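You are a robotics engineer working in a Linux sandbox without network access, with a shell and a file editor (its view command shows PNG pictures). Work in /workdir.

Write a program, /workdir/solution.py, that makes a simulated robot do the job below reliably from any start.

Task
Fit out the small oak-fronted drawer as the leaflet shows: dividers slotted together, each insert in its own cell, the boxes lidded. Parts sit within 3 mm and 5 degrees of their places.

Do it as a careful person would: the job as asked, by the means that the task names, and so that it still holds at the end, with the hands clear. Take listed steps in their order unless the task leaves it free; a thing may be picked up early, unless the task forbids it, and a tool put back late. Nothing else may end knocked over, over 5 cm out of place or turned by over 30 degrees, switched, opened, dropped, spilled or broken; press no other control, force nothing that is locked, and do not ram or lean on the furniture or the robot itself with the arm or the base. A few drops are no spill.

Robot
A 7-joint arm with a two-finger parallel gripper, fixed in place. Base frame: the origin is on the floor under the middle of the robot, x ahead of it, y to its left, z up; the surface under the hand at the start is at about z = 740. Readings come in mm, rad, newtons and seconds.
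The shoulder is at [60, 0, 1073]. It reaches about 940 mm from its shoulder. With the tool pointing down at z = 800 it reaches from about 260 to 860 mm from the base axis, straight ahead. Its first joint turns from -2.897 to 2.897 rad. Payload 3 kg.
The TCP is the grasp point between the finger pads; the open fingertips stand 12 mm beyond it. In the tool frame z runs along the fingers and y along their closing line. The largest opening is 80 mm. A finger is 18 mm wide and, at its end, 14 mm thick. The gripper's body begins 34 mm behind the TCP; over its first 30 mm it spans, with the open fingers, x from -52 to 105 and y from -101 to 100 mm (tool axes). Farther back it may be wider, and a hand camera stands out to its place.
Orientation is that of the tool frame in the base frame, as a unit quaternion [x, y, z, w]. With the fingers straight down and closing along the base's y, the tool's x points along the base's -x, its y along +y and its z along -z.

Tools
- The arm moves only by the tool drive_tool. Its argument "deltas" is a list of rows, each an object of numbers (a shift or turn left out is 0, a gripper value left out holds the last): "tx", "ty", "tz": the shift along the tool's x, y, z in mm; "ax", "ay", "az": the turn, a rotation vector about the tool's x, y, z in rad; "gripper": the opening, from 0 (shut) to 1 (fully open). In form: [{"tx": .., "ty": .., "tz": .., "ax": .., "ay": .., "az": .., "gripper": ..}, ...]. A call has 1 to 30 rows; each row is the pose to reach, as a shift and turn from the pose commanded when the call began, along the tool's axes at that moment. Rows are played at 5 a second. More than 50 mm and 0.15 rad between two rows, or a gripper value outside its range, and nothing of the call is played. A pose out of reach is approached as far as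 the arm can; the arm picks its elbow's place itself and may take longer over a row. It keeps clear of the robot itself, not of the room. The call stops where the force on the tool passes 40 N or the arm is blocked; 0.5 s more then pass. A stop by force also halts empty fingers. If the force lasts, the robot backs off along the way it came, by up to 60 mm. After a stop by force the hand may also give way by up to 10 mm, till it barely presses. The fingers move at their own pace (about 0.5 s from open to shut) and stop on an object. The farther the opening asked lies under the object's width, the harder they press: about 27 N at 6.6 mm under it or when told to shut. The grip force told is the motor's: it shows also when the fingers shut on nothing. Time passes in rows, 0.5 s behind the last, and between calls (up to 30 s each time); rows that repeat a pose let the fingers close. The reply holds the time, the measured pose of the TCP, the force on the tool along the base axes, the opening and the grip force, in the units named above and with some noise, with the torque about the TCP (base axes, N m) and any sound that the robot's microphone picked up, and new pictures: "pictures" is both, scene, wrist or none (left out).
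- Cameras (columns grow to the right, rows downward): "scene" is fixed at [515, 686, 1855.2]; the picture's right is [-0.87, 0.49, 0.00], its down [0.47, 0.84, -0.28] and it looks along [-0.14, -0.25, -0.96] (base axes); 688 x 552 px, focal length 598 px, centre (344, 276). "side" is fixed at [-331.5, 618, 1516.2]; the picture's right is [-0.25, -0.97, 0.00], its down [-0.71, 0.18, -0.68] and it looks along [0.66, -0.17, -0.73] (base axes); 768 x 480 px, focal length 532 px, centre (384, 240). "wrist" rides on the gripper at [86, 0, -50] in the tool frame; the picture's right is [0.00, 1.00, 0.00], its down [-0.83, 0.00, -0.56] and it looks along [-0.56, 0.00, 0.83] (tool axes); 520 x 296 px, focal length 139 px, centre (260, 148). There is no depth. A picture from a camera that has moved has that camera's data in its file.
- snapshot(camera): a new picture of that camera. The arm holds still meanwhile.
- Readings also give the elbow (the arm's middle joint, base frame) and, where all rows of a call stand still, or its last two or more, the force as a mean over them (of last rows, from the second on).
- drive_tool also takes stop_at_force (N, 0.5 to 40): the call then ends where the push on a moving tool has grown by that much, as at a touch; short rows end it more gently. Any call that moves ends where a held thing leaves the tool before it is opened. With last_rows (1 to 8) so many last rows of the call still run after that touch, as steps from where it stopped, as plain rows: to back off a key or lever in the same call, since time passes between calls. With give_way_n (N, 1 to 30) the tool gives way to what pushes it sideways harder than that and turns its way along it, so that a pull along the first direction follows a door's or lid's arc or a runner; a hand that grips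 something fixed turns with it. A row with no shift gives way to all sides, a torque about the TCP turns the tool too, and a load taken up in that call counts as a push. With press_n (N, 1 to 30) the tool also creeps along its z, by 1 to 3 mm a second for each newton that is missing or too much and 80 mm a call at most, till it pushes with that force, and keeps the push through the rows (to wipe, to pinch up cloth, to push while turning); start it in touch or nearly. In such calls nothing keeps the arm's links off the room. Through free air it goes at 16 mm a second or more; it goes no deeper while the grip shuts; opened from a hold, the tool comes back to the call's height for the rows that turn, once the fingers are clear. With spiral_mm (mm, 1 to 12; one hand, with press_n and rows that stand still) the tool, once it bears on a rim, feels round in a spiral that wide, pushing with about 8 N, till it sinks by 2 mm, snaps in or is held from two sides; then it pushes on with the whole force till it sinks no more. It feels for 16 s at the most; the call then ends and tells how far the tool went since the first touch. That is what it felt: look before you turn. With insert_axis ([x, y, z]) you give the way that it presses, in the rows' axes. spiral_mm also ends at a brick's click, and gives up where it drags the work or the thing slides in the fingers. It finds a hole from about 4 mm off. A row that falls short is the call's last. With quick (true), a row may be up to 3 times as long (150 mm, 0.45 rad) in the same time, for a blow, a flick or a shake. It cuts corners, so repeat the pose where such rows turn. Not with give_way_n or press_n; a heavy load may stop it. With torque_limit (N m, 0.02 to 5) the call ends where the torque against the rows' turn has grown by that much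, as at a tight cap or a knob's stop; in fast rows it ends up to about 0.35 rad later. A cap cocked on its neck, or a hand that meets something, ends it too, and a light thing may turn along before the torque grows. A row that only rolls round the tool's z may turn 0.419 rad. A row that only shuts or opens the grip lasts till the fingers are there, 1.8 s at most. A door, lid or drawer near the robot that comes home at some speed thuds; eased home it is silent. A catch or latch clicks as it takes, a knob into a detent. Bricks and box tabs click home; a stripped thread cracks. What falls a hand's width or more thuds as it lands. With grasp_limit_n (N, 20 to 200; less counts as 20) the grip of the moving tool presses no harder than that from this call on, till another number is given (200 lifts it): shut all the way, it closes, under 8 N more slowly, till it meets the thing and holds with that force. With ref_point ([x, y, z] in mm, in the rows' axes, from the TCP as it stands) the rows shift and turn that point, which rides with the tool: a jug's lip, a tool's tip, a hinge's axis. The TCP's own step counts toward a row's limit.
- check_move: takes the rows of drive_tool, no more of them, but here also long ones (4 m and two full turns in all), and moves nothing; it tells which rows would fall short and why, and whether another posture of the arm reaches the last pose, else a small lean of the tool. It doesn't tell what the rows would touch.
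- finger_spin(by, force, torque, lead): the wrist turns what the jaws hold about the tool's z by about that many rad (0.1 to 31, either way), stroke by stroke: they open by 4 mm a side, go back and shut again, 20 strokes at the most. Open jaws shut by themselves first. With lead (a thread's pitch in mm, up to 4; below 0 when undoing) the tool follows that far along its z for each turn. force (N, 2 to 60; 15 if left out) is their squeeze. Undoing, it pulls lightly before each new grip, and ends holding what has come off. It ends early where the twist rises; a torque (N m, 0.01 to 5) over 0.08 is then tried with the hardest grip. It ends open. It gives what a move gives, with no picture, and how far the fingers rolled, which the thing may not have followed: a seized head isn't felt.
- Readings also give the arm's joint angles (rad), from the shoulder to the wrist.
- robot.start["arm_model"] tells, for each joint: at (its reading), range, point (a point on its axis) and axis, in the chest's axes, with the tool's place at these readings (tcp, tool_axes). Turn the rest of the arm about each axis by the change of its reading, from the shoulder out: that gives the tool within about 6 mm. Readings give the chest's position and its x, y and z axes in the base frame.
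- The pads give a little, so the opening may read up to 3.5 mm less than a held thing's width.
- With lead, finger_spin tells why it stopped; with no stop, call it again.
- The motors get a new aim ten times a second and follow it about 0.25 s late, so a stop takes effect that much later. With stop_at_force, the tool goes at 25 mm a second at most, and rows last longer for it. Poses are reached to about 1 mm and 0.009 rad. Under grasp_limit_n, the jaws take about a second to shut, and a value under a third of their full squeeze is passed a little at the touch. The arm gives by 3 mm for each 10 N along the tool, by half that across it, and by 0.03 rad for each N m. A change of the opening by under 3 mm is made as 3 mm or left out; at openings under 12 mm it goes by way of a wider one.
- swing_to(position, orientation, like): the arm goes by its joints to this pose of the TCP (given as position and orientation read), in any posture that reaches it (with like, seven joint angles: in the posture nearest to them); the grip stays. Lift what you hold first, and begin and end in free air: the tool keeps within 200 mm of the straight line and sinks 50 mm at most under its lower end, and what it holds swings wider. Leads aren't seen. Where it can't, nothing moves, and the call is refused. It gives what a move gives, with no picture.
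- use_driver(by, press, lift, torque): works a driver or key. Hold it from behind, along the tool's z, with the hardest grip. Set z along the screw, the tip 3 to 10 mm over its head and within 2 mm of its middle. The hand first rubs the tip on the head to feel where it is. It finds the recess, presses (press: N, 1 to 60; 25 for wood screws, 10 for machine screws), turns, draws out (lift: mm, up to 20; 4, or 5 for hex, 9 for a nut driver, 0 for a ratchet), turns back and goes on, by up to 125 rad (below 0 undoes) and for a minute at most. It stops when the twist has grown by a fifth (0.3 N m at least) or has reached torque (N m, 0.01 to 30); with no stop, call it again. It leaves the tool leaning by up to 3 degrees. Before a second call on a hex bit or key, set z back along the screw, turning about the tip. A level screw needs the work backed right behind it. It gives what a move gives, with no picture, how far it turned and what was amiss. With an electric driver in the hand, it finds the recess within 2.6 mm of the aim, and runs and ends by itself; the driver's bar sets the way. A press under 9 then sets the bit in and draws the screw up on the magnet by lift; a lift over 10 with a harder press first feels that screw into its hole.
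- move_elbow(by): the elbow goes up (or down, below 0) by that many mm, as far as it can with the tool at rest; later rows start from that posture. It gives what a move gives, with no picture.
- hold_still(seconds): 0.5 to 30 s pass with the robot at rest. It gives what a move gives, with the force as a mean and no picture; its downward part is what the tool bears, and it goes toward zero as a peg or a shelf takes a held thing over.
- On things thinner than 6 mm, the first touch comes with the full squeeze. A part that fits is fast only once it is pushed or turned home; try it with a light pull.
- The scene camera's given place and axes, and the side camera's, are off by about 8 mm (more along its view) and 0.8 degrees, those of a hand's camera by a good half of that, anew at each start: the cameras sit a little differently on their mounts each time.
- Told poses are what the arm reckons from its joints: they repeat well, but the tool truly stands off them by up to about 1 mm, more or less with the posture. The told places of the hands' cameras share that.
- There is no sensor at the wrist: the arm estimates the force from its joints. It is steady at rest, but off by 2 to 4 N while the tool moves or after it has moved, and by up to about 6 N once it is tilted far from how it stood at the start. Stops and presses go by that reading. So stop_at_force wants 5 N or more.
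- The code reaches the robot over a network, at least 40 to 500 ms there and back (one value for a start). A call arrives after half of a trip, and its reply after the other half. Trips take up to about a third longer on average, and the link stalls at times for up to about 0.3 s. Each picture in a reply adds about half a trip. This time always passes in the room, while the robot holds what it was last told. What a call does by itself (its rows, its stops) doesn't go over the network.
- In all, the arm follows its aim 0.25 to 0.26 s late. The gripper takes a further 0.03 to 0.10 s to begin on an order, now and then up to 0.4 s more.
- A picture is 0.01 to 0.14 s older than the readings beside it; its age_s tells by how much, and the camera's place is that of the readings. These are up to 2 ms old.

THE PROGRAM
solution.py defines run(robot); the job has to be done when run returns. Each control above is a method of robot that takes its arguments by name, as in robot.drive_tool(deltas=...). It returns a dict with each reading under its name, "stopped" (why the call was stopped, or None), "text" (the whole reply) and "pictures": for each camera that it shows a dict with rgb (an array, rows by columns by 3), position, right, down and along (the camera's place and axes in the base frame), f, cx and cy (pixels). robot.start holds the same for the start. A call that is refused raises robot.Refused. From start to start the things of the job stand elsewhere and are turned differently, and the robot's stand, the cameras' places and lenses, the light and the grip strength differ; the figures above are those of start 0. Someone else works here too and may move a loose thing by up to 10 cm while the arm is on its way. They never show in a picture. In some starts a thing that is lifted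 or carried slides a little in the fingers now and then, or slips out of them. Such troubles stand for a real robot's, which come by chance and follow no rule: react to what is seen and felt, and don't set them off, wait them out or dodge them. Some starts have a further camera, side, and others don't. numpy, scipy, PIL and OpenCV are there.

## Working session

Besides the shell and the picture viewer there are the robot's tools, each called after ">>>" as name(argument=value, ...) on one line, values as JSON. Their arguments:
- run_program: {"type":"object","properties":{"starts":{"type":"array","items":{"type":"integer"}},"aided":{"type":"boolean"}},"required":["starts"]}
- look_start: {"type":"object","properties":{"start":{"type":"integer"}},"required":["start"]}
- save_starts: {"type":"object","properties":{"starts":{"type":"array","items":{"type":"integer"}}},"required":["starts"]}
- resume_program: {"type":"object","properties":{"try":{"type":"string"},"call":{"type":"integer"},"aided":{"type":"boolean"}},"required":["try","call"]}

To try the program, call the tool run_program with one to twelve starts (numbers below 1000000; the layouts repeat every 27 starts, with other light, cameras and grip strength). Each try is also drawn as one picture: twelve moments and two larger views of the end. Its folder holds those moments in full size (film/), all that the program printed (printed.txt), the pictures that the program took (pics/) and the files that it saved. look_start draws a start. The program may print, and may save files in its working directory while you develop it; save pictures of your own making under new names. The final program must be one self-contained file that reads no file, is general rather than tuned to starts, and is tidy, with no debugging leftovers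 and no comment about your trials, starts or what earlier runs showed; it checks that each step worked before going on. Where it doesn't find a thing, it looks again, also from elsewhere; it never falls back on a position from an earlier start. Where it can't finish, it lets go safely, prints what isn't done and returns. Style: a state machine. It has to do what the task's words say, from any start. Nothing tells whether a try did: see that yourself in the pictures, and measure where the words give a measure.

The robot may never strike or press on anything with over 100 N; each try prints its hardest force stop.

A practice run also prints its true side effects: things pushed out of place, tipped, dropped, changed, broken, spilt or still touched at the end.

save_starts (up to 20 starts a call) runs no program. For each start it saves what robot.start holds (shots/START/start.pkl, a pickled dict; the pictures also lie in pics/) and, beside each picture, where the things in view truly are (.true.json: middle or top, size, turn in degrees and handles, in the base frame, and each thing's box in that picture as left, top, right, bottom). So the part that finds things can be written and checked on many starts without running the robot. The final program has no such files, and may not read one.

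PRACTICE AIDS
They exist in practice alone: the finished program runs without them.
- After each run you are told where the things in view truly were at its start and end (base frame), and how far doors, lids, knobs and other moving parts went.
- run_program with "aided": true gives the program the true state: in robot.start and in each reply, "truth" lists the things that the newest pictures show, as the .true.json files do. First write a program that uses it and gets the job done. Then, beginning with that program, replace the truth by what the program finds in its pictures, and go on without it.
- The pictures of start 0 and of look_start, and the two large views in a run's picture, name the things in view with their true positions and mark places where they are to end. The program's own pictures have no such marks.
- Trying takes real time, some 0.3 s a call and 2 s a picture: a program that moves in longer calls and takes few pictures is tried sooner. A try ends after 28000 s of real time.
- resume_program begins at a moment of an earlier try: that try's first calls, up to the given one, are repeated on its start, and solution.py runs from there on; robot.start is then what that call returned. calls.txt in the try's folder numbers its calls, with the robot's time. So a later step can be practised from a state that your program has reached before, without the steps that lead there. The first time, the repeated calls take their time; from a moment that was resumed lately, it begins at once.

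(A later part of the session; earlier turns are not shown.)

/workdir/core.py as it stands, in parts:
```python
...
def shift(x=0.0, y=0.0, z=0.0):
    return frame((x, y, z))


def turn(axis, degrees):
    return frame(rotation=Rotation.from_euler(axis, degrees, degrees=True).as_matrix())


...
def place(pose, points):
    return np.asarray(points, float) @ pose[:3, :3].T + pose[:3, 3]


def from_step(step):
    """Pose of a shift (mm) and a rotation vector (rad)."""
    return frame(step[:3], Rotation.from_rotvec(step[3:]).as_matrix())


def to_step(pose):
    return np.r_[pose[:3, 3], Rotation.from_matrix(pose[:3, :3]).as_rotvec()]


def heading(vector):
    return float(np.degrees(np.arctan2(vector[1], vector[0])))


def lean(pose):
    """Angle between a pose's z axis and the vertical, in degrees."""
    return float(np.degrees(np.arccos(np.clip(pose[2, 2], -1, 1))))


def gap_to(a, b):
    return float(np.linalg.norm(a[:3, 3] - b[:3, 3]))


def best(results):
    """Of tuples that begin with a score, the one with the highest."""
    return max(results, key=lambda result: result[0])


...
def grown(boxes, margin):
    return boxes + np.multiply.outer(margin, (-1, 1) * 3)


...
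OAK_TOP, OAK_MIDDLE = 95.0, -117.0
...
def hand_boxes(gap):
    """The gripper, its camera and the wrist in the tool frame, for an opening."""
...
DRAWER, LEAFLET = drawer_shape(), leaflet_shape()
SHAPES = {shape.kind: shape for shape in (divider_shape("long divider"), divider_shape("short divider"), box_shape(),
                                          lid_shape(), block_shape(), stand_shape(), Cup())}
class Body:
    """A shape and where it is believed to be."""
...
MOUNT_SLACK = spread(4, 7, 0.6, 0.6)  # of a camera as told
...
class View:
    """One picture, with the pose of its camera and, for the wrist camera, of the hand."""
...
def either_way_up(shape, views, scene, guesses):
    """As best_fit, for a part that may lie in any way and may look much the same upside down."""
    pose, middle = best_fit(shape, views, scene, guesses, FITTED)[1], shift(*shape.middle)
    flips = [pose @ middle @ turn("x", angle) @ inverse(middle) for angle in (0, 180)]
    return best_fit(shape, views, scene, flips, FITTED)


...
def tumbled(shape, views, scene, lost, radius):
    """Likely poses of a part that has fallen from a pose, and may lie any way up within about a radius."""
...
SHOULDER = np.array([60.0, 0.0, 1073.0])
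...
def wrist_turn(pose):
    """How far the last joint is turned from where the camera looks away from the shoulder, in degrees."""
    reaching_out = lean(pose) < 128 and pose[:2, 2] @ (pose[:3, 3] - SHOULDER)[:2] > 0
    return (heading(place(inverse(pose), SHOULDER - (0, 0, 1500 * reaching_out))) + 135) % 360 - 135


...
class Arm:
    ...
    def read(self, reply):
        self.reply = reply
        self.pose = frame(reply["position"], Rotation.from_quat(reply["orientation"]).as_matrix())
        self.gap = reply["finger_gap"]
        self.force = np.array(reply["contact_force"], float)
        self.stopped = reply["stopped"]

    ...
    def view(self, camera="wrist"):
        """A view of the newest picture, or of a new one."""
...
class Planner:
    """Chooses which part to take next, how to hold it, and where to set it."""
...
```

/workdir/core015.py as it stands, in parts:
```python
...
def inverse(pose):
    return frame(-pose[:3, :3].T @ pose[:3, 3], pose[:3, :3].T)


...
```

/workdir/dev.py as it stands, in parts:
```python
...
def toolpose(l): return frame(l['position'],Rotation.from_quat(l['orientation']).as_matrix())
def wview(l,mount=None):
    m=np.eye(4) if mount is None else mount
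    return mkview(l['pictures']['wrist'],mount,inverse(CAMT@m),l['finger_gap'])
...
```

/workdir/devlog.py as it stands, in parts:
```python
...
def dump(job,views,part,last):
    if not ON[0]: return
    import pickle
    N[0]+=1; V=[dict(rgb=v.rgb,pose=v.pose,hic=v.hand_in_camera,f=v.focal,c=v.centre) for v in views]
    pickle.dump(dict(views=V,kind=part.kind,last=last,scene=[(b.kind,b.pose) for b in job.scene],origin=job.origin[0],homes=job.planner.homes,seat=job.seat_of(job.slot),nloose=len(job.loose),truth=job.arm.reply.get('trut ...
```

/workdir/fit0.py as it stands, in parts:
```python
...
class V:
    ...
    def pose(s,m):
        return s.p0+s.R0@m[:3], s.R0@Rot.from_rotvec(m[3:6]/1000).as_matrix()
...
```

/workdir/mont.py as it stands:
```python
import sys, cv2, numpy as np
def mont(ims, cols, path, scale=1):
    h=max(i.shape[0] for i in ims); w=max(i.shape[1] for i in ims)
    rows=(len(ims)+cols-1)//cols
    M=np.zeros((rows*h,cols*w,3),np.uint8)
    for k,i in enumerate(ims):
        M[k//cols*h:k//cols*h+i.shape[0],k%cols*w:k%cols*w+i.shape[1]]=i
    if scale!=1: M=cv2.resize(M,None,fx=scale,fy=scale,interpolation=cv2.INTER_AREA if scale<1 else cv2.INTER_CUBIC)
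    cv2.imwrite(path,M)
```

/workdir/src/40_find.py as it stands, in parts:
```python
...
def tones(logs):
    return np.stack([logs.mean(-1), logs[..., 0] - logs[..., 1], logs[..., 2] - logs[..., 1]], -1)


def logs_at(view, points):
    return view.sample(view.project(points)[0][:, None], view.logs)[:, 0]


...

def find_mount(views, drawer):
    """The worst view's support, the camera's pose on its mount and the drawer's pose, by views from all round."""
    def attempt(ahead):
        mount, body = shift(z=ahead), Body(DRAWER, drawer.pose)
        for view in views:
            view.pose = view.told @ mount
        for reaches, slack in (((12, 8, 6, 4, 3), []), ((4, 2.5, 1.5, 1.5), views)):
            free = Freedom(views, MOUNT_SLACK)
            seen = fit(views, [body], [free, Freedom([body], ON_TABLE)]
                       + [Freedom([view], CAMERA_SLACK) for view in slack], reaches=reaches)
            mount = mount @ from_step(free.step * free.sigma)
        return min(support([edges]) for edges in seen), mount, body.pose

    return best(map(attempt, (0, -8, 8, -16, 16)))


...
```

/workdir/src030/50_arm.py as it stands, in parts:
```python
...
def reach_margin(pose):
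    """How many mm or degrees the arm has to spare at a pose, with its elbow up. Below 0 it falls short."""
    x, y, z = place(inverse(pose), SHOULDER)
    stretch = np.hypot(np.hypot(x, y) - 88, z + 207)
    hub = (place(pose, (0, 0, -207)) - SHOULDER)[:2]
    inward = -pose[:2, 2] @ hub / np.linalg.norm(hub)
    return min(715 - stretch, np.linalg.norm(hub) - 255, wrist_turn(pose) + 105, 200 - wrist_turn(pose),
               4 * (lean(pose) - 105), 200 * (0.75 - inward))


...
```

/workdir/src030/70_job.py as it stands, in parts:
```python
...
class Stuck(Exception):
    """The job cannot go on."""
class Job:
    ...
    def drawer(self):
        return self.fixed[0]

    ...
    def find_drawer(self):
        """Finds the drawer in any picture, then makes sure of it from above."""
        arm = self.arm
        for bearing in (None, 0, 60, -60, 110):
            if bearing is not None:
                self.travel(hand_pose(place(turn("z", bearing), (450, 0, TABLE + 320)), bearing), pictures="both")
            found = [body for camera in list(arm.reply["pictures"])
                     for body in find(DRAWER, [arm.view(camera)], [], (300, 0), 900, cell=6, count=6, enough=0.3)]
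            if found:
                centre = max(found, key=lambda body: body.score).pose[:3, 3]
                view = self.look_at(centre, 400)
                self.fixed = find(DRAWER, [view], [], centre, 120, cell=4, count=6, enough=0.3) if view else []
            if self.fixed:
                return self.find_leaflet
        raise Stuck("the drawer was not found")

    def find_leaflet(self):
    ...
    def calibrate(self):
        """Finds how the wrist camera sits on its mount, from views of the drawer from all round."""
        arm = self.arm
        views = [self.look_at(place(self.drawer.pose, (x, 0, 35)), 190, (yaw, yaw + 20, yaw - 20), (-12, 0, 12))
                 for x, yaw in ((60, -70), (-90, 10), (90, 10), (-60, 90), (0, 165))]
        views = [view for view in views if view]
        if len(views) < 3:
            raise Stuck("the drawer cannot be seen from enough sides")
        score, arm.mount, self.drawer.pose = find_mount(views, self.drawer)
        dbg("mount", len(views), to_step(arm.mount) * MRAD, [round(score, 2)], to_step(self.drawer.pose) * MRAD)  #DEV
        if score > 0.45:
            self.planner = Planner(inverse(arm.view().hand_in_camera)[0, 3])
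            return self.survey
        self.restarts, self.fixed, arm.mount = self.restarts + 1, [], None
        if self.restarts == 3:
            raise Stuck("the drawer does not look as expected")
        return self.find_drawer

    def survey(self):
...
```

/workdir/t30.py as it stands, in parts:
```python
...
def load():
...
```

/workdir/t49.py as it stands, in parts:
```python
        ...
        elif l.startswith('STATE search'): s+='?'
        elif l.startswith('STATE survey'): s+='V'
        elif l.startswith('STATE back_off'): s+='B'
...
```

```bash
cd /workdir; cat t60.py; cat mkstate.py; cat devlog.py; cat build.sh final.sh; ls runs | tail -30; cat dev.py | head -60
```

```text
from dev import *
import glob,sys
out=[]
for f in sorted(glob.glob('runs/0[23][089]_*/log.pkl')):
    L=pickle.load(open(f,'rb')); v=wview(L[1][2]); t=open(f[:-7]+'dbg.txt').read().split('mount')[1].split('\n')[0].replace('[',' ').replace(']',' ').split()
    P=from_step(np.array(list(map(float,t[-6:])))/MRAD); r=[]
    for flip in (0,180):
        r.append(np.median(tones(logs_at(v,place(P@turn('z',flip),[(x,OAK_MIDDLE,OAK_TOP) for x in range(-140,141,20)])))@(-1,3,0)))
    out.append('%s %.2f'%(f.split('/')[1][9:],r[0]-r[1]))
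print(*out,sep=', ')
"""mkstate.py core run call...: replay a run, and keep the job as it is when a state begins after those calls"""
import sys, pickle, importlib, numpy as np, io
core=importlib.import_module(sys.argv[1]); run=sys.argv[2]; calls=list(map(int,sys.argv[3:]))
class Refused(Exception): pass
class Fake:
    Refused=Refused
    def __init__(s,L): s.L=L; s.i=0; s.start=L[0][2]; s.log=[0]
    def __getattr__(s,n):
        def f(**k):
            s.i+=1; assert s.L[s.i][0]==n,(s.i,n,s.L[s.i][0]); return s.L[s.i][2]
        return f
L=pickle.load(open(f'runs/{run}/log.pkl','rb')); r=Fake(L); core.print=lambda *a:None
def aim_at(N):
    pose=lambda b: core.frame(b['position'],core.Rotation.from_quat(b['orientation']).as_matrix())
    C=pose(L[0][2])
    for n,k,b in L[1:N+1]:
        if n=='snapshot': continue
        if n!='drive_tool' or 'reach' in b['text']: C=pose(b); continue
        rows=[C]+[C@core.from_step(np.array([w[x] for x in core.STEP_KEYS])) for w in k['deltas']]; C=rows[-1]
        if b['stopped']:
            c=[a@core.from_step(t*core.to_step(core.inverse(a)@e)) for a,e in zip(rows,rows[1:]) for t in np.linspace(0,1,41)]
            C=min(c,key=lambda p:core.gap_to(p,pose(b)))
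    return C
job=core.Job(r); state=job.find_drawer; done=set()
while state and r.i<=max(calls):
    if r.i in calls and r.i not in done:
        done.add(r.i); d=dict(job.__dict__); a=d.pop('arm')
        pickle.dump(dict(job=d,mount=a.mount,samples=a.camera_samples,state=state.__name__,aim=aim_at(r.i),t=L[r.i][2].get('t'),reply=a.reply),open(f'states/{run}_{r.i}.pkl','wb')); print(run,r.i,state.__name__,a.reply['t'])
        if r.i==max(calls): break
    state=state()
import numpy as np, cv2, os
np.set_printoptions(precision=2,suppress=True,linewidth=200,legacy='1.25')
MRAD=np.array([1,1,1,1e3,1e3,1e3]); N=[0]; ON=[False]
def dbg(*a):
    if ON[0]:
        with open('dbg.txt','a') as f: print(*[round(float(x),2) if isinstance(x,(float,np.floating)) else x for x in a],file=f)
def show(tag,v,seen,k=2):
    if not ON[0]: return
    im=cv2.resize(v.rgb[...,::-1].copy(),None,fx=k,fy=k,interpolation=cv2.INTER_CUBIC)
    for e in seen:
        if e.view is not v or not len(e.points): continue
        for a,m,c in zip(e.pixels(e.points),e.misses(),e.contrast):
            cv2.circle(im,tuple(np.clip((a+.5)*k-.5,-9,9999).round().astype(int).tolist()),1,(255,128,0) if c<.04 else (0,255,0) if abs(m)<.6 else (0,0,255),-1)
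    N[0]+=1; cv2.imwrite(f'ov{N[0]:03d}_{tag}.jpg',im[::-1,::-1]); dbg('  pic',N[0])
def dump(job,views,part,last):
    if not ON[0]: return
    import pickle
    N[0]+=1; V=[dict(rgb=v.rgb,pose=v.pose,hic=v.hand_in_camera,f=v.focal,c=v.centre) for v in views]
    pickle.dump(dict(views=V,kind=part.kind,last=last,scene=[(b.kind,b.pose) for b in job.scene],origin=job.origin[0],homes=job.planner.homes,seat=job.seat_of(job.slot),nloose=len(job.loose),truth=job.arm.reply.get('truth')),open(f'search{N[0]:03d}.pkl','wb')); dbg('  dump',N[0])
#!/bin/sh
cd /workdir; cat src/[0-9]*.py > core.py; python3 -c "import core"
#!/bin/sh
# builds the self-contained program
cd /workdir; ./build.sh; cat src/00_head.txt > final.py; grep -v '#DEV' core.py >> final.py; python3 -c "import final" && awk 'length>120{print FILENAME": "FNR" too long"}' final.py; wc -l final.py; python3 -m pyflakes final.py 2>/dev/null
025_start116
025_start118
025_start121
025_start131
026_start121
027_start118
028_start200
028_start201
028_start202
028_start203
028_start204
028_start205
028_start206
028_start207
028_start208
028_start209
028_start210
028_start211
029_start1001
029_start1002
030_start202
030_start212
030_start213
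030_start214
030_start215
030_start216
030_start217
030_start218
030_start219
030_start220
import pickle, numpy as np, cv2
from core import *
from mont import mont
np.set_printoptions(precision=2,suppress=True,linewidth=200)
CAMT=frame([86.2,0,-51],Rotation.from_rotvec([-0.468,-0.468,1.520]).as_matrix())
def toolpose(l): return frame(l['position'],Rotation.from_quat(l['orientation']).as_matrix())
def wview(l,mount=None):
    m=np.eye(4) if mount is None else mount
    return mkview(l['pictures']['wrist'],mount,inverse(CAMT@m),l['finger_gap'])
def mkview(p,m,hic,gap):
    v=View(p,m); v.hand_in_camera=hic; v.riders=[(np.eye(4),grown(hand_boxes(gap)[:7],[2]*6+[0]))]; return v
def overlay(v,seen,k=3,crop=None,flip=True):
    im=cv2.resize(v.rgb[...,::-1].copy(),None,fx=k,fy=k,interpolation=cv2.INTER_CUBIC); allp=[]
    for e in seen:
        if e.view is not v or not len(e.points): continue
        uv=e.pixels(e.points); allp.append(uv)
        for a,m,c in zip(uv,e.misses(),e.contrast):
            col=(255,128,0) if c<.04 else (0,255,0) if abs(m)<.5 else (0,0,255)
            cv2.circle(im,tuple(((a+.5)*k-.5).round().astype(int)),1,col,-1)
    if crop:
        c=np.vstack(allp) if allp else np.array([[260,148.]]); c=(c.min(0)+c.max(0))/2
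        c=np.clip((c*k).astype(int),crop,np.array(im.shape[1::-1])-crop); im=im[c[1]-crop:c[1]+crop,c[0]-crop:c[0]+crop]
    return im[::-1,::-1] if flip else im
def kind_of(n):
    for k in SHAPES:
        if n.endswith(k): return k
def true_bodies(T):
    out=[]
    for t in T:
        k=kind_of(t['name'])
        if k: out.append(Body(SHAPES[k],flat(*t['centre'][:2],746 if 'divider' in k else 740,t['yaw'])))
    return out
def true_drawer(B):
    d=[b for b in B if 'divider' in b.kind]; c=np.mean([b.pose[:3,3] for b in d],0); y=heading(d[0].pose[:3,0])%180
    if y>170:y-=180
    return Body(DRAWER,flat(c[0],c[1],740,y-90)@shift(305,9))
```

```bash
cd /workdir; python3 - <<'E'
import re
p='src/40_find.py'; s=open(p).read()
s=s.replace('''def find_mount(views, drawer):
    """The worst view's support, the camera's pose on its mount and the drawer's pose, by views from all round."""
    def attempt(ahead):
        mount, body = shift(z=ahead), Body(DRAWER, drawer.pose)
''','''def both_ways(pose):
    return pose, pose @ turn("z", 180)


def oak_match(drawer_pose, view):
    """How dark and red the top of the drawer's front looks. It tells the front from the back."""
    top = place(drawer_pose, [(x, OAK_MIDDLE, OAK_TOP) for x in range(-140, 141, 20)])
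    return np.median(tones(logs_at(view, top)) @ (-1, 3, 0))


def find_mount(views, drawer_pose):
    """The worst view's support, the camera's pose on its mount and the drawer's pose, by views from all round."""
    def attempt(ahead):
        mount, body = shift(z=ahead), Body(DRAWER, drawer_pose)
''')
open(p,'w').write(s)
p='src/70_job.py'; s=open(p).read()
s=s.replace('''            if self.fixed:
                return self.find_leaflet
''','''            if self.fixed:
                self.drawer.pose = max(both_ways(self.drawer.pose), key=lambda pose: oak_match(pose, view))
                return self.find_leaflet
''')
s=s.replace('''        score, arm.mount, self.drawer.pose = find_mount(views, self.drawer)
        dbg("mount", len(views), to_step(arm.mount) * MRAD, [round(score, 2)], to_step(self.drawer.pose) * MRAD)  #DEV
        if score > 0.45:
            self.planner = Planner(inverse(arm.view().hand_in_camera)[0, 3])
            return self.survey
        self.restarts, self.fixed, arm.mount = self.restarts + 1, [], None
        if self.restarts == 3:
            raise Stuck("the drawer does not look as expected")
        return self.find_drawer
''','''        score, arm.mount, self.drawer.pose = best(find_mount(views, pose) for pose in both_ways(self.drawer.pose))
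        dbg("mount", len(views), to_step(arm.mount) * MRAD, [round(score, 2)], to_step(self.drawer.pose) * MRAD)  #DEV
        if score > 0.45:
            self.planner = Planner(inverse(arm.view().hand_in_camera)[0, 3])
            return self.survey
        self.restarts, self.fixed, arm.mount = self.restarts + 1, [], None
        if self.restarts == 3:
            raise Stuck("the drawer does not look as expected")
        return self.find_drawer
''')
open(p,'w').write(s)
E
./build.sh; cat > t61.py <<'E'
from dev import *
import glob,sys,time
for f in sys.argv[1:]:
    L=pickle.load(open(f'runs/{f}/log.pkl','rb')); T=open(f'runs/{f}/dbg.txt').read()
    t=T.split('mount')[1].split('\n')[0].replace('[',' ').replace(']',' ').split()
    P=from_step(np.array(list(map(float,t[-6:])))/MRAD)
    n=int([l for l in T.split('\n') if l.startswith('STATE survey')][0].split()[-1]); m=int([l for l in T.split('\n') if l.startswith('STATE calibrate')][0].split()[-1])
    V=[wview(l[2]) for l in L[m+1:n+1] if 'wrist' in l[2].get('pictures',{})]
    V=[v for i,v in enumerate(V) if i==len(V)-1 or gap_to(v.pose,V[i+1].pose)>5]
    for v in V: v.slack=MOUNT_SLACK
    t0=time.time(); print(f,len(V),[round(find_mount(V,p)[0],2) for p in both_ways(P)],round(time.time()-t0))
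E
python3 t61.py 030_start219 030_start212 030_start215 028_start200 028_start203; grep -n -B3 -A25 'FALLEN' runs/030_start217/dbg.txt | cut -c1-220 | tail -70
```

```text
030_start219 5 [0.66, 0.74] 3
030_start212 5 [0.75, 0.67] 3
030_start215 5 [0.67, 0.58] 3
028_start200 5 [0.65, 0.55] 3
028_start203 5 [0.78, 0.69] 3
116-  pic 22
117-SEARCH 5 0.83 [266.64 460.18 796.56] lean 92.38 [-36.97   4.5   56.56]
118-STATE choose 284.6 call 90
119:plan short divider at (0, 0) [259.44 478.82 797.39] FALLEN ASIDE [62.0, 180.0, 4.3] lean 3.89 (9.032276929215868, 0.0, 0.0) 90 margin 62.04
120-STATE approach 284.6 call 90
121-STATE grasp 304.5 call 91
122-  pic 23
123-grasp 0.64 [ 1.28  0.21  0.48  4.17 -1.79 -1.54]
124-gap 39.1 [-0.7  0.9 -0.9] 21.4
125-STATE carry 312.3 call 95
126-STATE set_aside 318.6 call 97
127-STATE search 327.6 call 102
128-  dump 24
129-sits short divider at (0, 0) 5 False 0.1 [-1.32  0.17 -0.14 18.15] 0.77 98.73 [ -104.9   140.7    90.5 -1447.9  -758.2   746.8]
130-  pic 25
131-  pic 26
132-  pic 27
133-  pic 28
134-SEARCH 5 0.77 [ 96.25 453.03 838.28] lean 90.73 [-152.1  -121.31   98.28]
135-STATE choose 345.9 call 107
136:plan short divider at (0, 0) [115.94 456.53 838.54] FALLEN  [60.4, 180.0, 9.2] lean 64.73 (9.032276929215868, 0.0, -26) 0.0 margin 41.08
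137-STATE approach 345.9 call 107
138-!! call 108 None ["out of reach, approached as far as the arm can: row 19 (row 19: the arm would meet the robot's body; short by 2.0 mm and 0.052 rad)"] [50.9, 440.8, 914.8] 80.0
139-STATE choose 357.6 call 108
140-elbow 105.28 78.86 [-0.12, -0.215, 2.066, 2.808, 0.915, -0.368, -1.805]
141:plan short divider at (0, 0) [115.94 456.53 838.54] FALLEN  [60.4, 180.0, 9.8] lean 65.15 (9.032276929215868, 0.0, -26) 0.0 margin 39.39
142-STATE approach 359.5 call 109
143-!! call 110 None ["out of reach, approached as far as the arm can: row 5 (row 5: the arm would meet the robot's body; short by 4.0 mm and 0.105 rad)"] [45.0, 438.2, 917.4] 80.0
144-STATE choose 362.3 call 110
145:plan short divider at (0, 0) [115.94 456.53 838.54] FALLEN  [60.4, 0.0, 11.0] lean 65.13 (9.032276929215868, 0.0, -26) 0.0 margin 39.5
146-STATE approach 362.3 call 110
147-!! call 111 None ["out of reach, approached as far as the arm can: row 2 (row 2: the arm would meet the robot's body; short by 3.0 mm and 0.105 rad)"] [45.0, 438.2, 917.4] 80.0
148-STATE choose 363.9 call 111
149:plan short divider at (0, 0) [115.94 456.53 838.54] FALLEN  [60.4, 180.0, 12.2] lean 66.38 (9.032276929215868, 0.0, -26) 0.0 margin 34.5
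150-STATE approach 363.9 call 111
151-!! call 112 None ["out of reach, approached as far as the arm can: row 2 (row 2: the arm would meet the robot's body; short by 3.0 mm and 0.07 rad)"] [45.0, 438.2, 917.4] 80.0
152-STATE choose 365.7 call 112
153:plan short divider at (0, 0) [115.94 456.53 838.54] FALLEN  [60.4, 0.0, 13.5] lean 66.32 (9.032276929215868, 0.0, 26) 0.0 margin 34.71
154-STATE approach 365.7 call 112
155-!! call 113 None ['out of reach, approached as far as the arm can: row 7 (row 7: joint 3, 7 at its end (1 is at the shoulder); short by 3.0 mm and 0.122 rad)'] [38.7, 438.5, 918.7] 80.0
156-STATE choose 369.0 call 113
157:plan short divider at (0, 0) [115.94 456.53 838.54] FALLEN  [60.4, 0.0, 13.6] lean 66.32 (9.032276929215868, 0.0, -26) 0.0 margin 34.71
158-STATE approach 369.0 call 113
159-!! call 114 None ["out of reach, approached as far as the arm can: row 4 (row 4: the arm would meet the robot's body; short by 1.0 mm and 0.052 rad)"] [35.3, 437.2, 920.7] 80.0
160-STATE choose 371.3 call 114
161-PRINT Cannot go on: the short divider at (0, 0) was not found, reached or got in, in 8 tries
162-STATE give_up 371.3 call 114
163-STATE finish 371.3 call 114
164-PRINT Not done: short divider at (0, 0); short divider at (-66, 0); box at (33, -66); box at (99, 0); box at (-33, 0); lid at (33, -66); lid at (99, 0); lid at (-33, 0); stand at (-99, -66); block at (-33, 66); block
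```

```bash
cd /workdir; python3 - <<'E'
p='src/70_job.py'; s=open(p).read()
s=s.replace('''        score, arm.mount, self.drawer.pose = best(find_mount(views, pose) for pose in both_ways(self.drawer.pose))
''','''        before = self.drawer.pose
        score, arm.mount, self.drawer.pose = best(find_mount(views, pose) for pose in both_ways(before))
''')
s=s.replace('''        if score > 0.45:
            self.planner = Planner(inverse(arm.view().hand_in_camera)[0, 3])
            return self.survey
        self.restarts, self.fixed, arm.mount = self.restarts + 1, [], None
        if self.restarts == 3:
            raise Stuck("the drawer does not look as expected")
        return self.find_drawer
''','''        if score > 0.45 and before[:3, 0] @ self.drawer.pose[:3, 0] > 0:
            self.planner = Planner(inverse(arm.view().hand_in_camera)[0, 3])
            return self.survey
        self.restarts += 1
        if self.restarts == 3:
            raise Stuck("the drawer does not look as expected")
        if score > 0.45:
            return self.find_leaflet
        self.fixed, arm.mount = [], None
        return self.find_drawer
''')
open(p,'w').write(s)
E
./build.sh; cat > t62.py <<'E'
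from dev import *
import glob,sys,time
for f in sorted(glob.glob('runs/0[23]*/log.pkl')):
    try: L=pickle.load(open(f,'rb'))
    except Exception: continue
    last=None
    for i,(n,k,b) in enumerate(L):
        if 'joint angles' not in b: continue
        P=toolpose(b); q=np.array(b['joint angles']); short=[l for l in b['text'].split('\n') if 'out of reach' in l] if 'text' in b else []
        if short or 180-lean(P)>55 or abs(q[2])>1.2 or q[3]>2.75:
            hub=place(P,(0,0,-207))-SHOULDER
            if last is not None and i-last<6 and not short: last=i; continue
            last=i
            print(f[5:-8],i,'lean',round(180-lean(P)),'hub',round(np.hypot(*hub[:2])),round(hub[2]),'dir',round((heading(P[:3,2])-heading(hub)+180)%360-180),'wt',round(wrist_turn(P)),q.round(1),short[0].split('(')[1][7:40] if short else '')
E
python3 t62.py | tail -70; python3 - <<'E'
import pickle
L=pickle.load(open('/workdir/runs/030_start217/log.pkl','rb'))
for i in range(95,110): print(i,L[i][0],L[i][2].get('joint angles'),L[i][2].get('elbow'))
print(L[0][2]['arm_model'])
E
```

```text
95 drive_tool [0.789, 0.403, 0.311, 2.346, -0.134, 0.429, -2.313] [180.0, 157.0, 1333.1]
96 drive_tool [0.763, 0.342, 0.342, 2.354, -0.103, 0.48, -2.332] [170.1, 144.0, 1345.0]
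97 drive_tool [1.0, 0.005, 0.494, 2.681, 0.148, 0.295, -0.391] [66.9, 84.1, 1389.0]
98 drive_tool [0.998, 0.023, 0.492, 2.681, 0.129, 0.278, -0.379] [71.1, 88.0, 1387.0]
99 drive_tool [1.028, 0.147, 0.426, 2.677, -0.042, 0.169, -0.258] [93.0, 121.1, 1375.0]
100 drive_tool [1.031, 0.148, 0.422, 2.677, -0.049, 0.166, -0.253] [93.0, 121.0, 1373.8]
101 drive_tool [0.983, -0.009, 0.515, 2.681, 0.164, 0.307, -0.401] [65.2, 80.1, 1390.0]
102 drive_tool [0.993, -0.106, 0.513, 2.67, 0.243, 0.408, -0.454] [47.1, 54.1, 1395.0]
103 drive_tool [0.873, 0.077, 0.576, 2.503, 0.253, 0.649, 1.061] [86.0, 100.0, 1383.2]
104 drive_tool [0.853, 0.138, 0.614, 2.407, -0.012, 0.82, 0.344] [97.1, 113.8, 1377.1]
105 drive_tool [0.836, 0.131, 0.681, 2.426, -0.295, 0.803, -0.442] [92.0, 111.9, 1378.1]
106 drive_tool [0.777, 0.061, 0.733, 2.545, -0.476, 0.572, -1.321] [79.0, 95.9, 1384.7]
107 drive_tool [0.693, 0.019, 0.775, 2.67, -0.251, 0.262, -2.667] [72.9, 86.2, 1387.9]
108 drive_tool [0.096, -0.309, 1.778, 2.869, 0.534, -0.314, -1.442] [-59.9, 68.9, 1369.1]
109 move_elbow [-0.12, -0.215, 2.066, 2.808, 0.915, -0.368, -1.805] [-36.0, 84.9, 1372.9]
{'at': [1.09676, -0.32393, -0.10664, 2.32879, -0.037, 1.13586, 1.01159], 'range': [[-2.86234, 2.86234], [-1.72788, 1.72788], [-2.86234, 2.86234], [0.10472, 3.03687], [-2.86234, 2.86234], [-0.57596, 3.12414], [-3.64774, 2.07694]], 'point': [[60.0, 0.0, 0.0], [60.0, 0.0, 0.0], [14.1, -89.5, 299.6], [57.4, -24.3, 325.7], [263.3, 298.6, 238.4], [263.3, 298.6, 238.4], [309.9, 373.2, 131.4]], 'axis': [[0.0, 0.0, 1.0], [-0.8897, 0.4565, 0.0], [-0.1453, -0.2832, 0.948], [-0.8386, 0.5437, 0.0339], [0.4812, 0.7684, -0.4219], [-0.8475, 0.5309, 0.0003], [-0.0006, -0.0003, -1.0]], 'slides': [False, False, False, False, False, False, False], 'tcp': [309.8, 373.1, 31.4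], 'tool_axes': [[-1.0, 0.0005, 0.0006], [0.0005, 1.0, -0.0003], [-0.0006, -0.0003, -1.0]]}Traceback (most recent call last):
  File "/workdir/t62.py", line 14, in <module>
    print(f[5:-8],i,'lean',round(180-lean(P)),'hub',round(np.hypot(*hub[:2])),round(hub[2]),'dir',round((heading(P[:3,2])-heading(hub)+180)%360-180),'wt',round(wrist_turn(P)),q.round(1),short[0].split('(')[1][7:40] if short else '')
                                                                                                                                                                                          ~~~~~~~~~~~~~~~~~~~^^^
IndexError: list index out of range
```

```bash
cd /workdir; sed -i "s/short\[0\].split('(')\[1\]\[7:40\] if short else ''/short[0].split('(')[-1][:40] if short else ''/" t62.py; python3 t62.py | tail -70
```

```text
020_start43 80 lean 66 hub 291 -98 dir 71 wt 92 [-1.7  1.4  1.   2.7 -1.7  0.1 -1.8] 
020_start43 130 lean 0 hub 455 37 dir -60 wt 98 [-0.9  0.4  1.5  2.5 -0.7  0.7 -1.2] 
020_start43 144 lean 0 hub 454 37 dir -46 wt 98 [-0.9  0.4  1.5  2.5 -0.6  0.7 -1.2] 
020_start43 156 lean 0 hub 454 37 dir -14 wt 98 [-0.9  0.3  1.5  2.5 -0.6  0.7 -1.3] 
020_start43 173 lean 0 hub 454 37 dir -15 wt 98 [-0.8  0.3  1.5  2.5 -0.4  0.6 -1.4] 
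020_start43 189 lean 0 hub 454 37 dir -3 wt 98 [-0.8  0.2  1.4  2.5 -0.4  0.6 -1.4] 
020_start43 205 lean 0 hub 454 37 dir -15 wt 98 [-0.8  0.1  1.4  2.5 -0.2  0.6 -1.5] 
020_start43 218 lean 0 hub 452 37 dir -15 wt 98 [-0.7  0.1  1.3  2.6 -0.1  0.6 -1.6] 
020_start43 239 lean 0 hub 590 -12 dir 52 wt 165 [ 0.7  0.5  0.4  2.1 -0.3  0.6 -2.7] out of reach, approached as far as the a
025_start116 68 lean 0 hub 602 -3 dir -117 wt 165 [ 0.6  0.5  0.1  2.  -0.   0.7 -2.9] out of reach, approached as far as the a
025_start118 41 lean 0 hub 524 -3 dir 2 wt 172 [-0.6  0.3  0.4  2.3 -0.2  0.6 -2.8] out of reach, approached as far as the a
025_start131 42 lean 0 hub 553 -3 dir 133 wt 146 [ 0.8  0.4  0.2  2.2 -0.1  0.6 -2.4] out of reach, approached as far as the a
028_start200 150 lean 0 hub 386 -25 dir 80 wt 44 [ 0.5  0.  -0.3  2.8  0.1  0.3 -0.8] 
028_start201 263 lean 20 hub 547 8 dir 86 wt 86 [ 0.6  0.4  0.6  2.2  0.3  0.6 -1.7] out of reach, approached as far as the a
028_start202 72 lean 0 hub 598 -4 dir 149 wt 162 [ 0.4  0.5  0.3  2.  -0.2  0.7 -2.7] out of reach, approached as far as the a
028_start202 241 lean 28 hub 602 4 dir -178 wt 2 [ 1.4  0.4 -0.5  2.   0.2  1.3 -0.2] out of reach, approached as far as the a
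028_start202 255 lean 0 hub 635 -13 dir 173 wt -57 [ 1.1  0.6 -0.3  1.9  0.2  0.7  0.9] out of reach, approached as far as the a
028_start202 289 lean 56 hub 758 -67 dir -136 wt 55 [ 1.   1.1 -0.4  1.  -0.4  1.8 -0.8] 
028_start203 152 lean 0 hub 355 -25 dir 32 wt 47 [ 0.2 -0.   0.4  2.9  0.   0.3 -0.9] 
028_start203 193 lean 0 hub 567 18 dir 154 wt 106 [ 0.6  0.4  0.6  2.2 -0.3  0.7 -1.6] out of reach, approached as far as the a
028_start203 219 lean 0 hub 627 -13 dir -66 wt 109 [ 0.8  0.6  0.4  1.9 -0.3  0.7 -1.7] out of reach, approached as far as the a
028_start205 40 lean 12 hub 501 23 dir -17 wt 164 [ 0.3  0.2  0.3  2.4 -0.3  0.4 -2.6] out of reach, approached as far as the a
028_start205 58 lean 64 hub 440 -94 dir 93 wt 110 [-1.6  1.4  1.2  2.5 -0.5  0.5 -3. ] 
028_start205 85 lean 0 hub 536 -3 dir -26 wt 167 [ 0.2  0.3  0.4  2.3 -0.3  0.6 -2.7] out of reach, approached as far as the a
028_start206 115 lean 0 hub 380 3 dir -160 wt 80 [ 0.4 -0.1  0.3  2.8  0.1  0.4 -1.4] 
028_start206 141 lean 0 hub 523 13 dir 47 wt 150 [ 0.3  0.3  0.6  2.3 -0.3  0.6 -2.4] out of reach, approached as far as the a
028_start206 221 lean 0 hub 625 -14 dir -159 wt 109 [ 1.   0.5  0.1  1.9 -0.1  0.7 -1.8] out of reach, approached as far as the a
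028_start207 200 lean 10 hub 335 -27 dir 74 wt 75 [ 1.4 -0.1 -0.8  2.9  0.5  0.2 -1.7] 
028_start207 239 lean 0 hub 596 -13 dir -55 wt -52 [ 1.2  0.5 -0.2  2.   0.1  0.6  0.8] out of reach, approached as far as the a
028_start208 204 lean 20 hub 325 -7 dir -22 wt -23 [ 0.1 -0.   0.5  2.8 -1.2  0.   1.3] 
028_start208 283 lean 0 hub 659 -13 dir -77 wt -40 [ 1.1  0.6 -0.1  1.8  0.   0.7  0.7] out of reach, approached as far as the a
028_start209 51 lean 0 hub 599 -3 dir -10 wt 156 [ 0.7  0.5  0.2  2.  -0.1  0.7 -2.6] out of reach, approached as far as the a
028_start211 32 lean 0 hub 551 -4 dir 88 wt 146 [ 0.6  0.4  0.4  2.2 -0.3  0.6 -2.4] out of reach, approached as far as the a
028_start211 294 lean 0 hub 658 -14 dir -29 wt 130 [ 0.9  0.6  0.2  1.8 -0.2  0.8 -2.2] out of reach, approached as far as the a
030_start202 32 lean 0 hub 532 -3 dir -121 wt 162 [ 0.3  0.3  0.5  2.3 -0.3  0.6 -2.6] out of reach, approached as far as the a
030_start212 70 lean 12 hub 612 23 dir -16 wt 164 [ 1.2  0.5  0.   2.  -0.1  0.5 -2.8] out of reach, approached as far as the a
030_start212 89 lean 58 hub 561 -39 dir -105 wt 66 [ 2.2  0.4 -0.4  2.1 -0.9  1.2  0.8] 
030_start212 262 lean 10 hub 372 -26 dir -14 wt -13 [ 1.1  0.1 -0.1  2.8 -0.2  0.1  0.4] 
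030_start213 90 lean 65 hub 494 -55 dir -99 wt 69 [ 1.7  0.3  0.1  2.3 -1.3  1.3  1. ] 
030_start214 196 lean 20 hub 382 -35 dir -13 wt -13 [ 1.4  0.2 -0.4  2.8 -0.1 -0.1  0.3] 
030_start215 86 lean 64 hub 393 -93 dir 89 wt 107 [-1.6  1.3  1.2  2.7 -0.5  0.3 -3. ] 
030_start215 144 lean 0 hub 619 19 dir -28 wt 174 [-0.2  1.1  1.3  1.9 -1.1  1.2 -2.4] 
030_start215 186 lean 0 hub 576 12 dir 158 wt 170 [ 0.3  0.4  0.3  2.1 -0.2  0.7 -2.9] out of reach, approached as far as the a
030_start216 35 lean 0 hub 551 -4 dir -47 wt 146 [ 0.4  0.4  0.6  2.2 -0.4  0.6 -2.3] out of reach, approached as far as the a
030_start216 90 lean 12 hub 648 23 dir -16 wt 164 [ 1.1  0.6  0.4  1.8 -0.4  0.6 -2.6] out of reach, approached as far as the a
030_start216 173 lean 0 hub 388 -25 dir -39 wt 46 [ 0.8  0.1 -0.2  2.8  0.   0.3 -0.8] 
030_start216 180 lean 0 hub 393 12 dir -14 wt 45 [ 0.9 -0.1 -0.2  2.8 -0.   0.4 -0.8] 
030_start216 187 lean 12 hub 354 23 dir -18 wt 163 [ 0.9 -0.1 -0.3  2.9 -0.4  0.2 -2.6] 
030_start216 227 lean 10 hub 351 -26 dir 0 wt 1 [ 0.9  0.  -0.   2.9  0.   0.1 -0. ] 
030_start217 108 lean 38 hub 330 5 dir -34 wt 57 [ 0.1 -0.3  1.8  2.9  0.5 -0.3 -1.4] row 19: the arm would meet the robot's b
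030_start217 109 lean 38 hub 330 5 dir -35 wt 57 [-0.1 -0.2  2.1  2.8  0.9 -0.4 -1.8] out of reach, approached as far as the a
030_start217 110 lean 42 hub 330 -3 dir -46 wt 39 [-0.5 -0.2  2.5  2.7  1.2 -0.5 -1.9] row 5: the arm would meet the robot's bo
030_start217 111 lean 42 hub 329 -2 dir -45 wt 39 [-0.5 -0.2  2.5  2.7  1.2 -0.5 -1.9] row 2: the arm would meet the robot's bo
030_start217 112 lean 42 hub 329 -2 dir -45 wt 39 [-0.5 -0.2  2.5  2.7  1.2 -0.5 -1.9] row 2: the arm would meet the robot's bo
030_start217 113 lean 27 hub 348 30 dir -17 wt 72 [-1.  -0.1  2.8  2.4  2.5 -0.3 -3.6] 1 is at the shoulder); short by 3.0 mm a
030_start217 114 lean 33 hub 345 21 dir -39 wt 51 [-0.3 -0.2  2.3  2.5  2.  -0.3 -2.7] row 4: the arm would meet the robot's bo
030_start218 66 lean 12 hub 383 23 dir -17 wt 163 [ 0.6 -0.1  0.1  2.8 -0.2  0.2 -2.7] 
030_start218 73 lean 10 hub 301 21 dir -47 wt -47 [ 0.3 -0.3  0.3  3.  -0.1  0.3  0.9] 
030_start218 135 lean 0 hub 369 22 dir -32 wt 143 [ 0.4 -0.2  0.   2.8  0.   0.5 -2.5] 
030_start218 264 lean 0 hub 374 -25 dir -23 wt 58 [ 0.6  0.  -0.4  2.8  0.   0.3 -1. ] 
030_start218 283 lean 12 hub 359 24 dir -16 wt 163 [ 1.  -0.1 -0.2  2.8 -0.3  0.2 -2.6] 
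030_start218 312 lean 12 hub 372 23 dir -16 wt 163 [ 0.8 -0.1 -0.3  2.8 -0.3  0.2 -2.6] 
030_start218 403 lean 25 hub 365 -19 dir 180 wt 0 [ 0.9 -0.2 -0.7  2.8 -0.1  0.9  0.1] 
030_start218 417 lean 25 hub 364 -19 dir 180 wt 0 [ 1.  -0.2 -0.8  2.8 -0.2  0.9  0.1] 
030_start218 443 lean 25 hub 366 -19 dir 180 wt 0 [ 1.1 -0.2 -0.9  2.8 -0.2  0.9  0.2] 
030_start218 457 lean 25 hub 365 -19 dir -180 wt 0 [ 1.2 -0.2 -1.   2.8 -0.3  0.9  0.2] 
030_start218 480 lean 25 hub 550 100 dir -180 wt 0 [ 1.4  0.3 -1.2  2.1  0.2  1.4 -0.2] 
030_start218 494 lean 25 hub 549 99 dir 180 wt 0 [ 1.5  0.4 -1.4  2.1  0.4  1.4 -0.3] 
030_start218 518 lean 25 hub 622 99 dir -180 wt 0 [ 1.9  0.8 -1.3  1.8  0.6  1.6 -0.5] 
030_start218 534 lean 25 hub 549 99 dir 180 wt 0 [ 1.5  0.4 -1.4  2.1  0.4  1.4 -0.3] 
```

```bash
cd /workdir; python3 - <<'E'
p='src/50_arm.py'; s=open(p).read()
s=s.replace('''    inward = -pose[:2, 2] @ hub / np.linalg.norm(hub)
    return min(715 - stretch, np.linalg.norm(hub) - 255, wrist_turn(pose) + 105, 200 - wrist_turn(pose),
               4 * (lean(pose) - 105), 200 * (0.75 - inward))
''','''    away = np.linalg.norm(hub)
    outward = pose[:2, 2] @ hub / away
    return min(715 - stretch, away - 255, wrist_turn(pose) + 105, 200 - wrist_turn(pose), 4 * (lean(pose) - 105),
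               200 * (0.75 + outward), away / 4 - 10 - 2 * heading((-pose[2, 2], outward)))
''')
open(p,'w').write(s)
E
./build.sh; cat t54.py; ls runs/030_*/search*.pkl; grep -h 'SEARCH' runs/030_start220/dbg.txt runs/030_start202/dbg.txt runs/030_start216/dbg.txt runs/030_start218/dbg.txt | cut -c1-150; cat t55.py | head -40
```

```text
from dev import *
import core,sys,time,json,glob
# righting plans over all layouts
for st in range(27):
    T=json.load(open(glob.glob(f'shots/{st}/pics/*scene.true.json')[0])); T=T if isinstance(T,list) else T['things']
    B=true_bodies(T); D=true_drawer(B); pl=Planner(86.); out=''
    for kind,goal in (('long divider',flat(0,-33,8,0)),('short divider',flat(0,0,8,90))):
        d=next(b for b in B if b.kind==kind); pl.homes[kind]=d.pose; home=d.pose
        d.pose=D.pose@flat(-20,-5,69,40)@shift(y=20)@turn('x',90); t=time.time()
        sc=[D,Body(LEAFLET,D.pose@shift(0,200,0))]+B
        p=pl.righting(d,D.pose@goal,sc)
        if p:
            laid=Body(d.shape,p.spot); o=[b for b in sc if b is not d]; a=pl.move(laid,D.pose@goal,o) or pl.move(laid,home,o,False); r=inverse(D.pose)@p.spot; h=p.spot@a.take
            out+=' | x %4.0f yaw %4.0f cost %4.1f %4.1f %s lean %2.0f marg %3.0f %3.0f %.0fs'%(place(r,d.shape.middle)[0],heading(r[:3,0]),p.cost,a.cost,'A' if a.spot is not None else ' ',180-lean(h),reach_margin(h),reach_margin(shift(*100*way_out(h))@h),time.time()-t)
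        else: out+=' | none'
        d.pose=home
    print(st,out)
runs/030_start202/search008.pkl
runs/030_start202/search014.pkl
runs/030_start202/search020.pkl
runs/030_start202/search026.pkl
runs/030_start212/search013.pkl
runs/030_start212/search019.pkl
runs/030_start212/search074.pkl
runs/030_start213/search013.pkl
runs/030_start213/search019.pkl
runs/030_start213/search031.pkl
runs/030_start213/search048.pkl
runs/030_start213/search059.pkl
runs/030_start213/search083.pkl
runs/030_start214/search036.pkl
runs/030_start215/search013.pkl
runs/030_start215/search019.pkl
runs/030_start216/search017.pkl
runs/030_start216/search046.pkl
runs/030_start216/search065.pkl
runs/030_start216/search078.pkl
runs/030_start216/search083.pkl
runs/030_start216/search088.pkl
runs/030_start216/search093.pkl
runs/030_start217/search018.pkl
runs/030_start217/search024.pkl
runs/030_start218/search013.pkl
runs/030_start218/search019.pkl
runs/030_start218/search032.pkl
runs/030_start218/search038.pkl
runs/030_start218/search065.pkl
runs/030_start218/search081.pkl
runs/030_start218/search092.pkl
runs/030_start218/search119.pkl
runs/030_start218/search124.pkl
runs/030_start218/search129.pkl
runs/030_start218/search134.pkl
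runs/030_start218/search139.pkl
runs/030_start218/search144.pkl
runs/030_start218/search149.pkl
runs/030_start218/search154.pkl
runs/030_start220/search009.pkl
runs/030_start220/search015.pkl
runs/030_start220/search021.pkl
runs/030_start220/search027.pkl
SEARCH 5 0.89 [237.02 554.4  743.67] lean 88.97 [-174.41   -0.66    3.67]
SEARCH 5 0.89 [236.9  554.63 743.36] lean 89.06 [-174.65   -0.58    3.36]
SEARCH 5 0.89 [236.89 554.6  743.38] lean 89.16 [-174.64   -0.61    3.38]
SEARCH 5 0.89 [236.93 554.62 743.36] lean 89.34 [-174.63   -0.58    3.36]
SEARCH 5 0.84 [368.21 535.11 743.45] lean 89.46 [-167.96   29.43    3.45]
SEARCH 5 0.83 [368.16 535.07 743.45] lean 90.98 [-167.96   29.37    3.45]
SEARCH 5 0.83 [368.13 535.08 743.49] lean 91.29 [-167.99   29.36    3.49]
SEARCH 5 0.83 [368.16 535.04 743.47] lean 91.52 [-167.95   29.35    3.47]
SEARCH 5 0.79 [168.16 680.09 766.09] lean 0.11 [-262.2   -10.54   26.09]
SEARCH 5 0.78 [379.56 222.65 752.92] lean 1.03 [ 208.96 -186.14   12.92]
SEARCH 5 0.73 [526.05 300.25 775.97] lean 1.78 [258.2  -27.85  35.97]
SEARCH 5 0.45 [523.33 290.71 768.82] lean 90.46 [262.98 -36.53  28.82]
SEARCH 5 0.58 [523.29 290.74 768.51] lean 90.09 [262.94 -36.54  28.51]
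SEARCH 5 0.57 [523.18 290.82 768.75] lean 90.0 [262.81 -36.56  28.75]
SEARCH 5 0.58 [523.3  290.92 768.8 ] lean 90.06 [262.82 -36.41  28.8 ]
SEARCH 5 0.74 [397.32 319.14 796.34] lean 89.59 [54.65 -3.01 56.34]
SEARCH 5 0.74 [381.85 166.94 838.23] lean 89.72 [ 151.58 -121.37   98.23]
SEARCH 5 0.79 [351.7  374.52 796.31] lean 91.58 [-16.77   3.75  56.31]
SEARCH 5 0.74 [381.93 167.18 838.4 ] lean 89.76 [ 151.47 -121.14   98.4 ]
SEARCH 5 0.63 [374.69 365.5  816.68] lean 90.44 [ 5.84 13.68 76.68]
SEARCH 5 0.65 [486.37 211.83 753.34] lean 1.98 [192.2  -14.87  13.34]
SEARCH 5 0.28 [745.1  147.29 780.89] lean 102.74 [419.77 124.13  40.89]
SEARCH 5 0.33 [476.93 332.94 815.9 ] lean 3.8 [99.31 63.4  75.9 ]
SEARCH 5 0.28 [684.86  86.81 769.46] lean 105.52 [420.57  38.77  29.46]
SEARCH 5 0.32 [741.09 139.79 781.09] lean 85.09 [422.29 116.01  41.09]
SEARCH 5 0.28 [745.25 147.16 780.8 ] lean 103.03 [419.96 124.15  40.8 ]
SEARCH 5 0.31 [741.28 139.85 781.29] lean 84.98 [422.38 116.19  41.29]
SEARCH 5 0.28 [745.23 147.05 780.98] lean 102.71 [420.02 124.06  40.98]
SEARCH 5 0.32 [476.59 332.59 815.88] lean 3.88 [99.31 62.92 75.88]
from dev import *
L=pickle.load(open('runs/020_start108/log.pkl','rb'))
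for c in (45,46,48):
    P=toolpose(L[c-1][2]); rows=[P@from_step(np.array([w[x] for x in STEP_KEYS])) for w in L[c][1]['deltas']]
    print(c,len(rows),L[c][2]['text'].split('\n')[-1][:200],np.round(L[c][2]['joint angles'],2))
    for i,r in list(enumerate(rows,1))[::3]:
        hub=place(r,(0,0,-207))-SHOULDER; print('  ',i,r[:3,3].round(),'lean',round(180-lean(r)),'hub',np.hypot(*hub[:2]).round(),hub[2].round(),'turn',round(wrist_turn(r)),'m',round(reach_margin(r)))
print(L[0][2]['arm_model'])
```

```bash
cd /workdir; cat >> dev.py <<'E'

ALL={**SHAPES,'drawer':DRAWER,'leaflet':LEAFLET}
def load_dump(path):
    S=pickle.load(open(path,'rb')); V=[]
    for d in S['views']:
        R=d['pose'][:3,:3]; v=View(dict(rgb=d['rgb'],right=R[:,0],down=R[:,1],along=R[:,2],position=d['pose'][:3,3],f=d['f'],cx=d['c'][0]+.5,cy=d['c'][1]+.5),np.eye(4))
        v.hand_in_camera=d['hic']; v.riders=[(np.eye(4),grown(hand_boxes(80)[:7],[2]*6+[0]))]; V.append(v)
    scene=[Body(ALL[k],p) for k,p in S['scene']]; pl=Planner(86.); pl.homes=S['homes']
    return S,V,scene,scene[len(scene)-S['nloose']:],pl
def refind(S,V,scene,radius=30):
    sh=SHAPES[S['kind']]; g=[S['last'],*tumbled(sh,V,scene,S['last'],radius),S['origin']]
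    b=Body(sh,None); b.score,b.pose=either_way_up(sh,V,scene,g); return b
def rel(scene,b):
    r=inverse(scene[0].pose)@b.pose; return b.kind[:5],place(r,b.shape.middle).round(),round(heading(r[:3,0])),round(lean(r))
E
cat > t63.py <<'E'
from dev import *
import time
out={}
for f in ('030_start202/search008','030_start220/search009','030_start216/search083','030_start217/search018'):
    S,V,scene,loose,pl=load_dump(f'runs/{f}.pkl'); t=time.time(); b=refind(S,V,scene); out[f]=b.pose
    print(f,round(b.score,2),rel(scene,b),round(time.time()-t)); print('   ',*[rel(scene,o) for o in scene[1:] if gap_to(o.pose,b.pose)<260])
    if S['truth']: print('   ',[(t['name'],np.round(t['centre'])) for t in S['truth'] if t['name'].endswith(S['kind'])])
pickle.dump(out,open('found.pkl','wb'))
E
python3 t63.py
```

```text
030_start202/search008 0.84 ('long ', array([-168.,   29.,    3.]), 93, 89) 6
    ('long ', array([ -0., -33.,  28.]), 0, 0) ('short', array([-263.,  -10.,   26.]), 90, 0) ('short', array([-305.,  -10.,   26.]), 90, 0) ('short', array([-389.,  -10.,   26.]), 90, 0)
    [('long divider', array([444., 372., 768.])), ('long divider', array([369., 536., 743.]))]
030_start220/search009 0.89 ('long ', array([-174.,   -1.,    4.]), 87, 89) 6
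    ('leafl', array([-102.,  271.,  134.]), 6, 0) ('long ', array([  0., -33.,  28.]), 0, 0) ('short', array([-263.,  -10.,   26.]), 90, 0) ('short', array([-388.,  -10.,   26.]), 90, 0) ('short', array([-305.,  -10.,   26.]), 90, 0)
    [('long divider', array([338., 408., 768.])), ('long divider', array([237., 554., 743.]))]
030_start216/search083 0.58 ('block', array([263., -37.,  29.]), -107, 90) 5
    ('short', array([66.,  1., 28.]), 90, 0) ('box', array([100.,   0.,  36.]), 0, 0) ('lid', array([100.,   0.,  71.]), 0, 0) ('cup', array([369., 112.,  43.]), 48, 0) ('cup', array([221.,  23.,  43.]), 46, 0)
    [('cherry lipstick block', array([386., 573., 782.])), ('cherry lipstick block', array([553., 267., 769.]))]
030_start217/search018 0.83 ('short', array([-37.,   5.,  57.]), -114, 92) 6
    ('leafl', array([-112.,  292.,  134.]), 10, 0) ('long ', array([  0., -33.,  28.]), 0, 0) ('long ', array([ 1., 33., 28.]), 0, 0) ('short', array([66.,  1., 28.]), 90, 0) ('short', array([-305.,  -11.,   26.]), 90, 0)
    [('short divider', array([338., 385., 768.])), ('short divider', array([ 67., 640., 766.])), ('short divider', array([268., 461., 796.]))]
```

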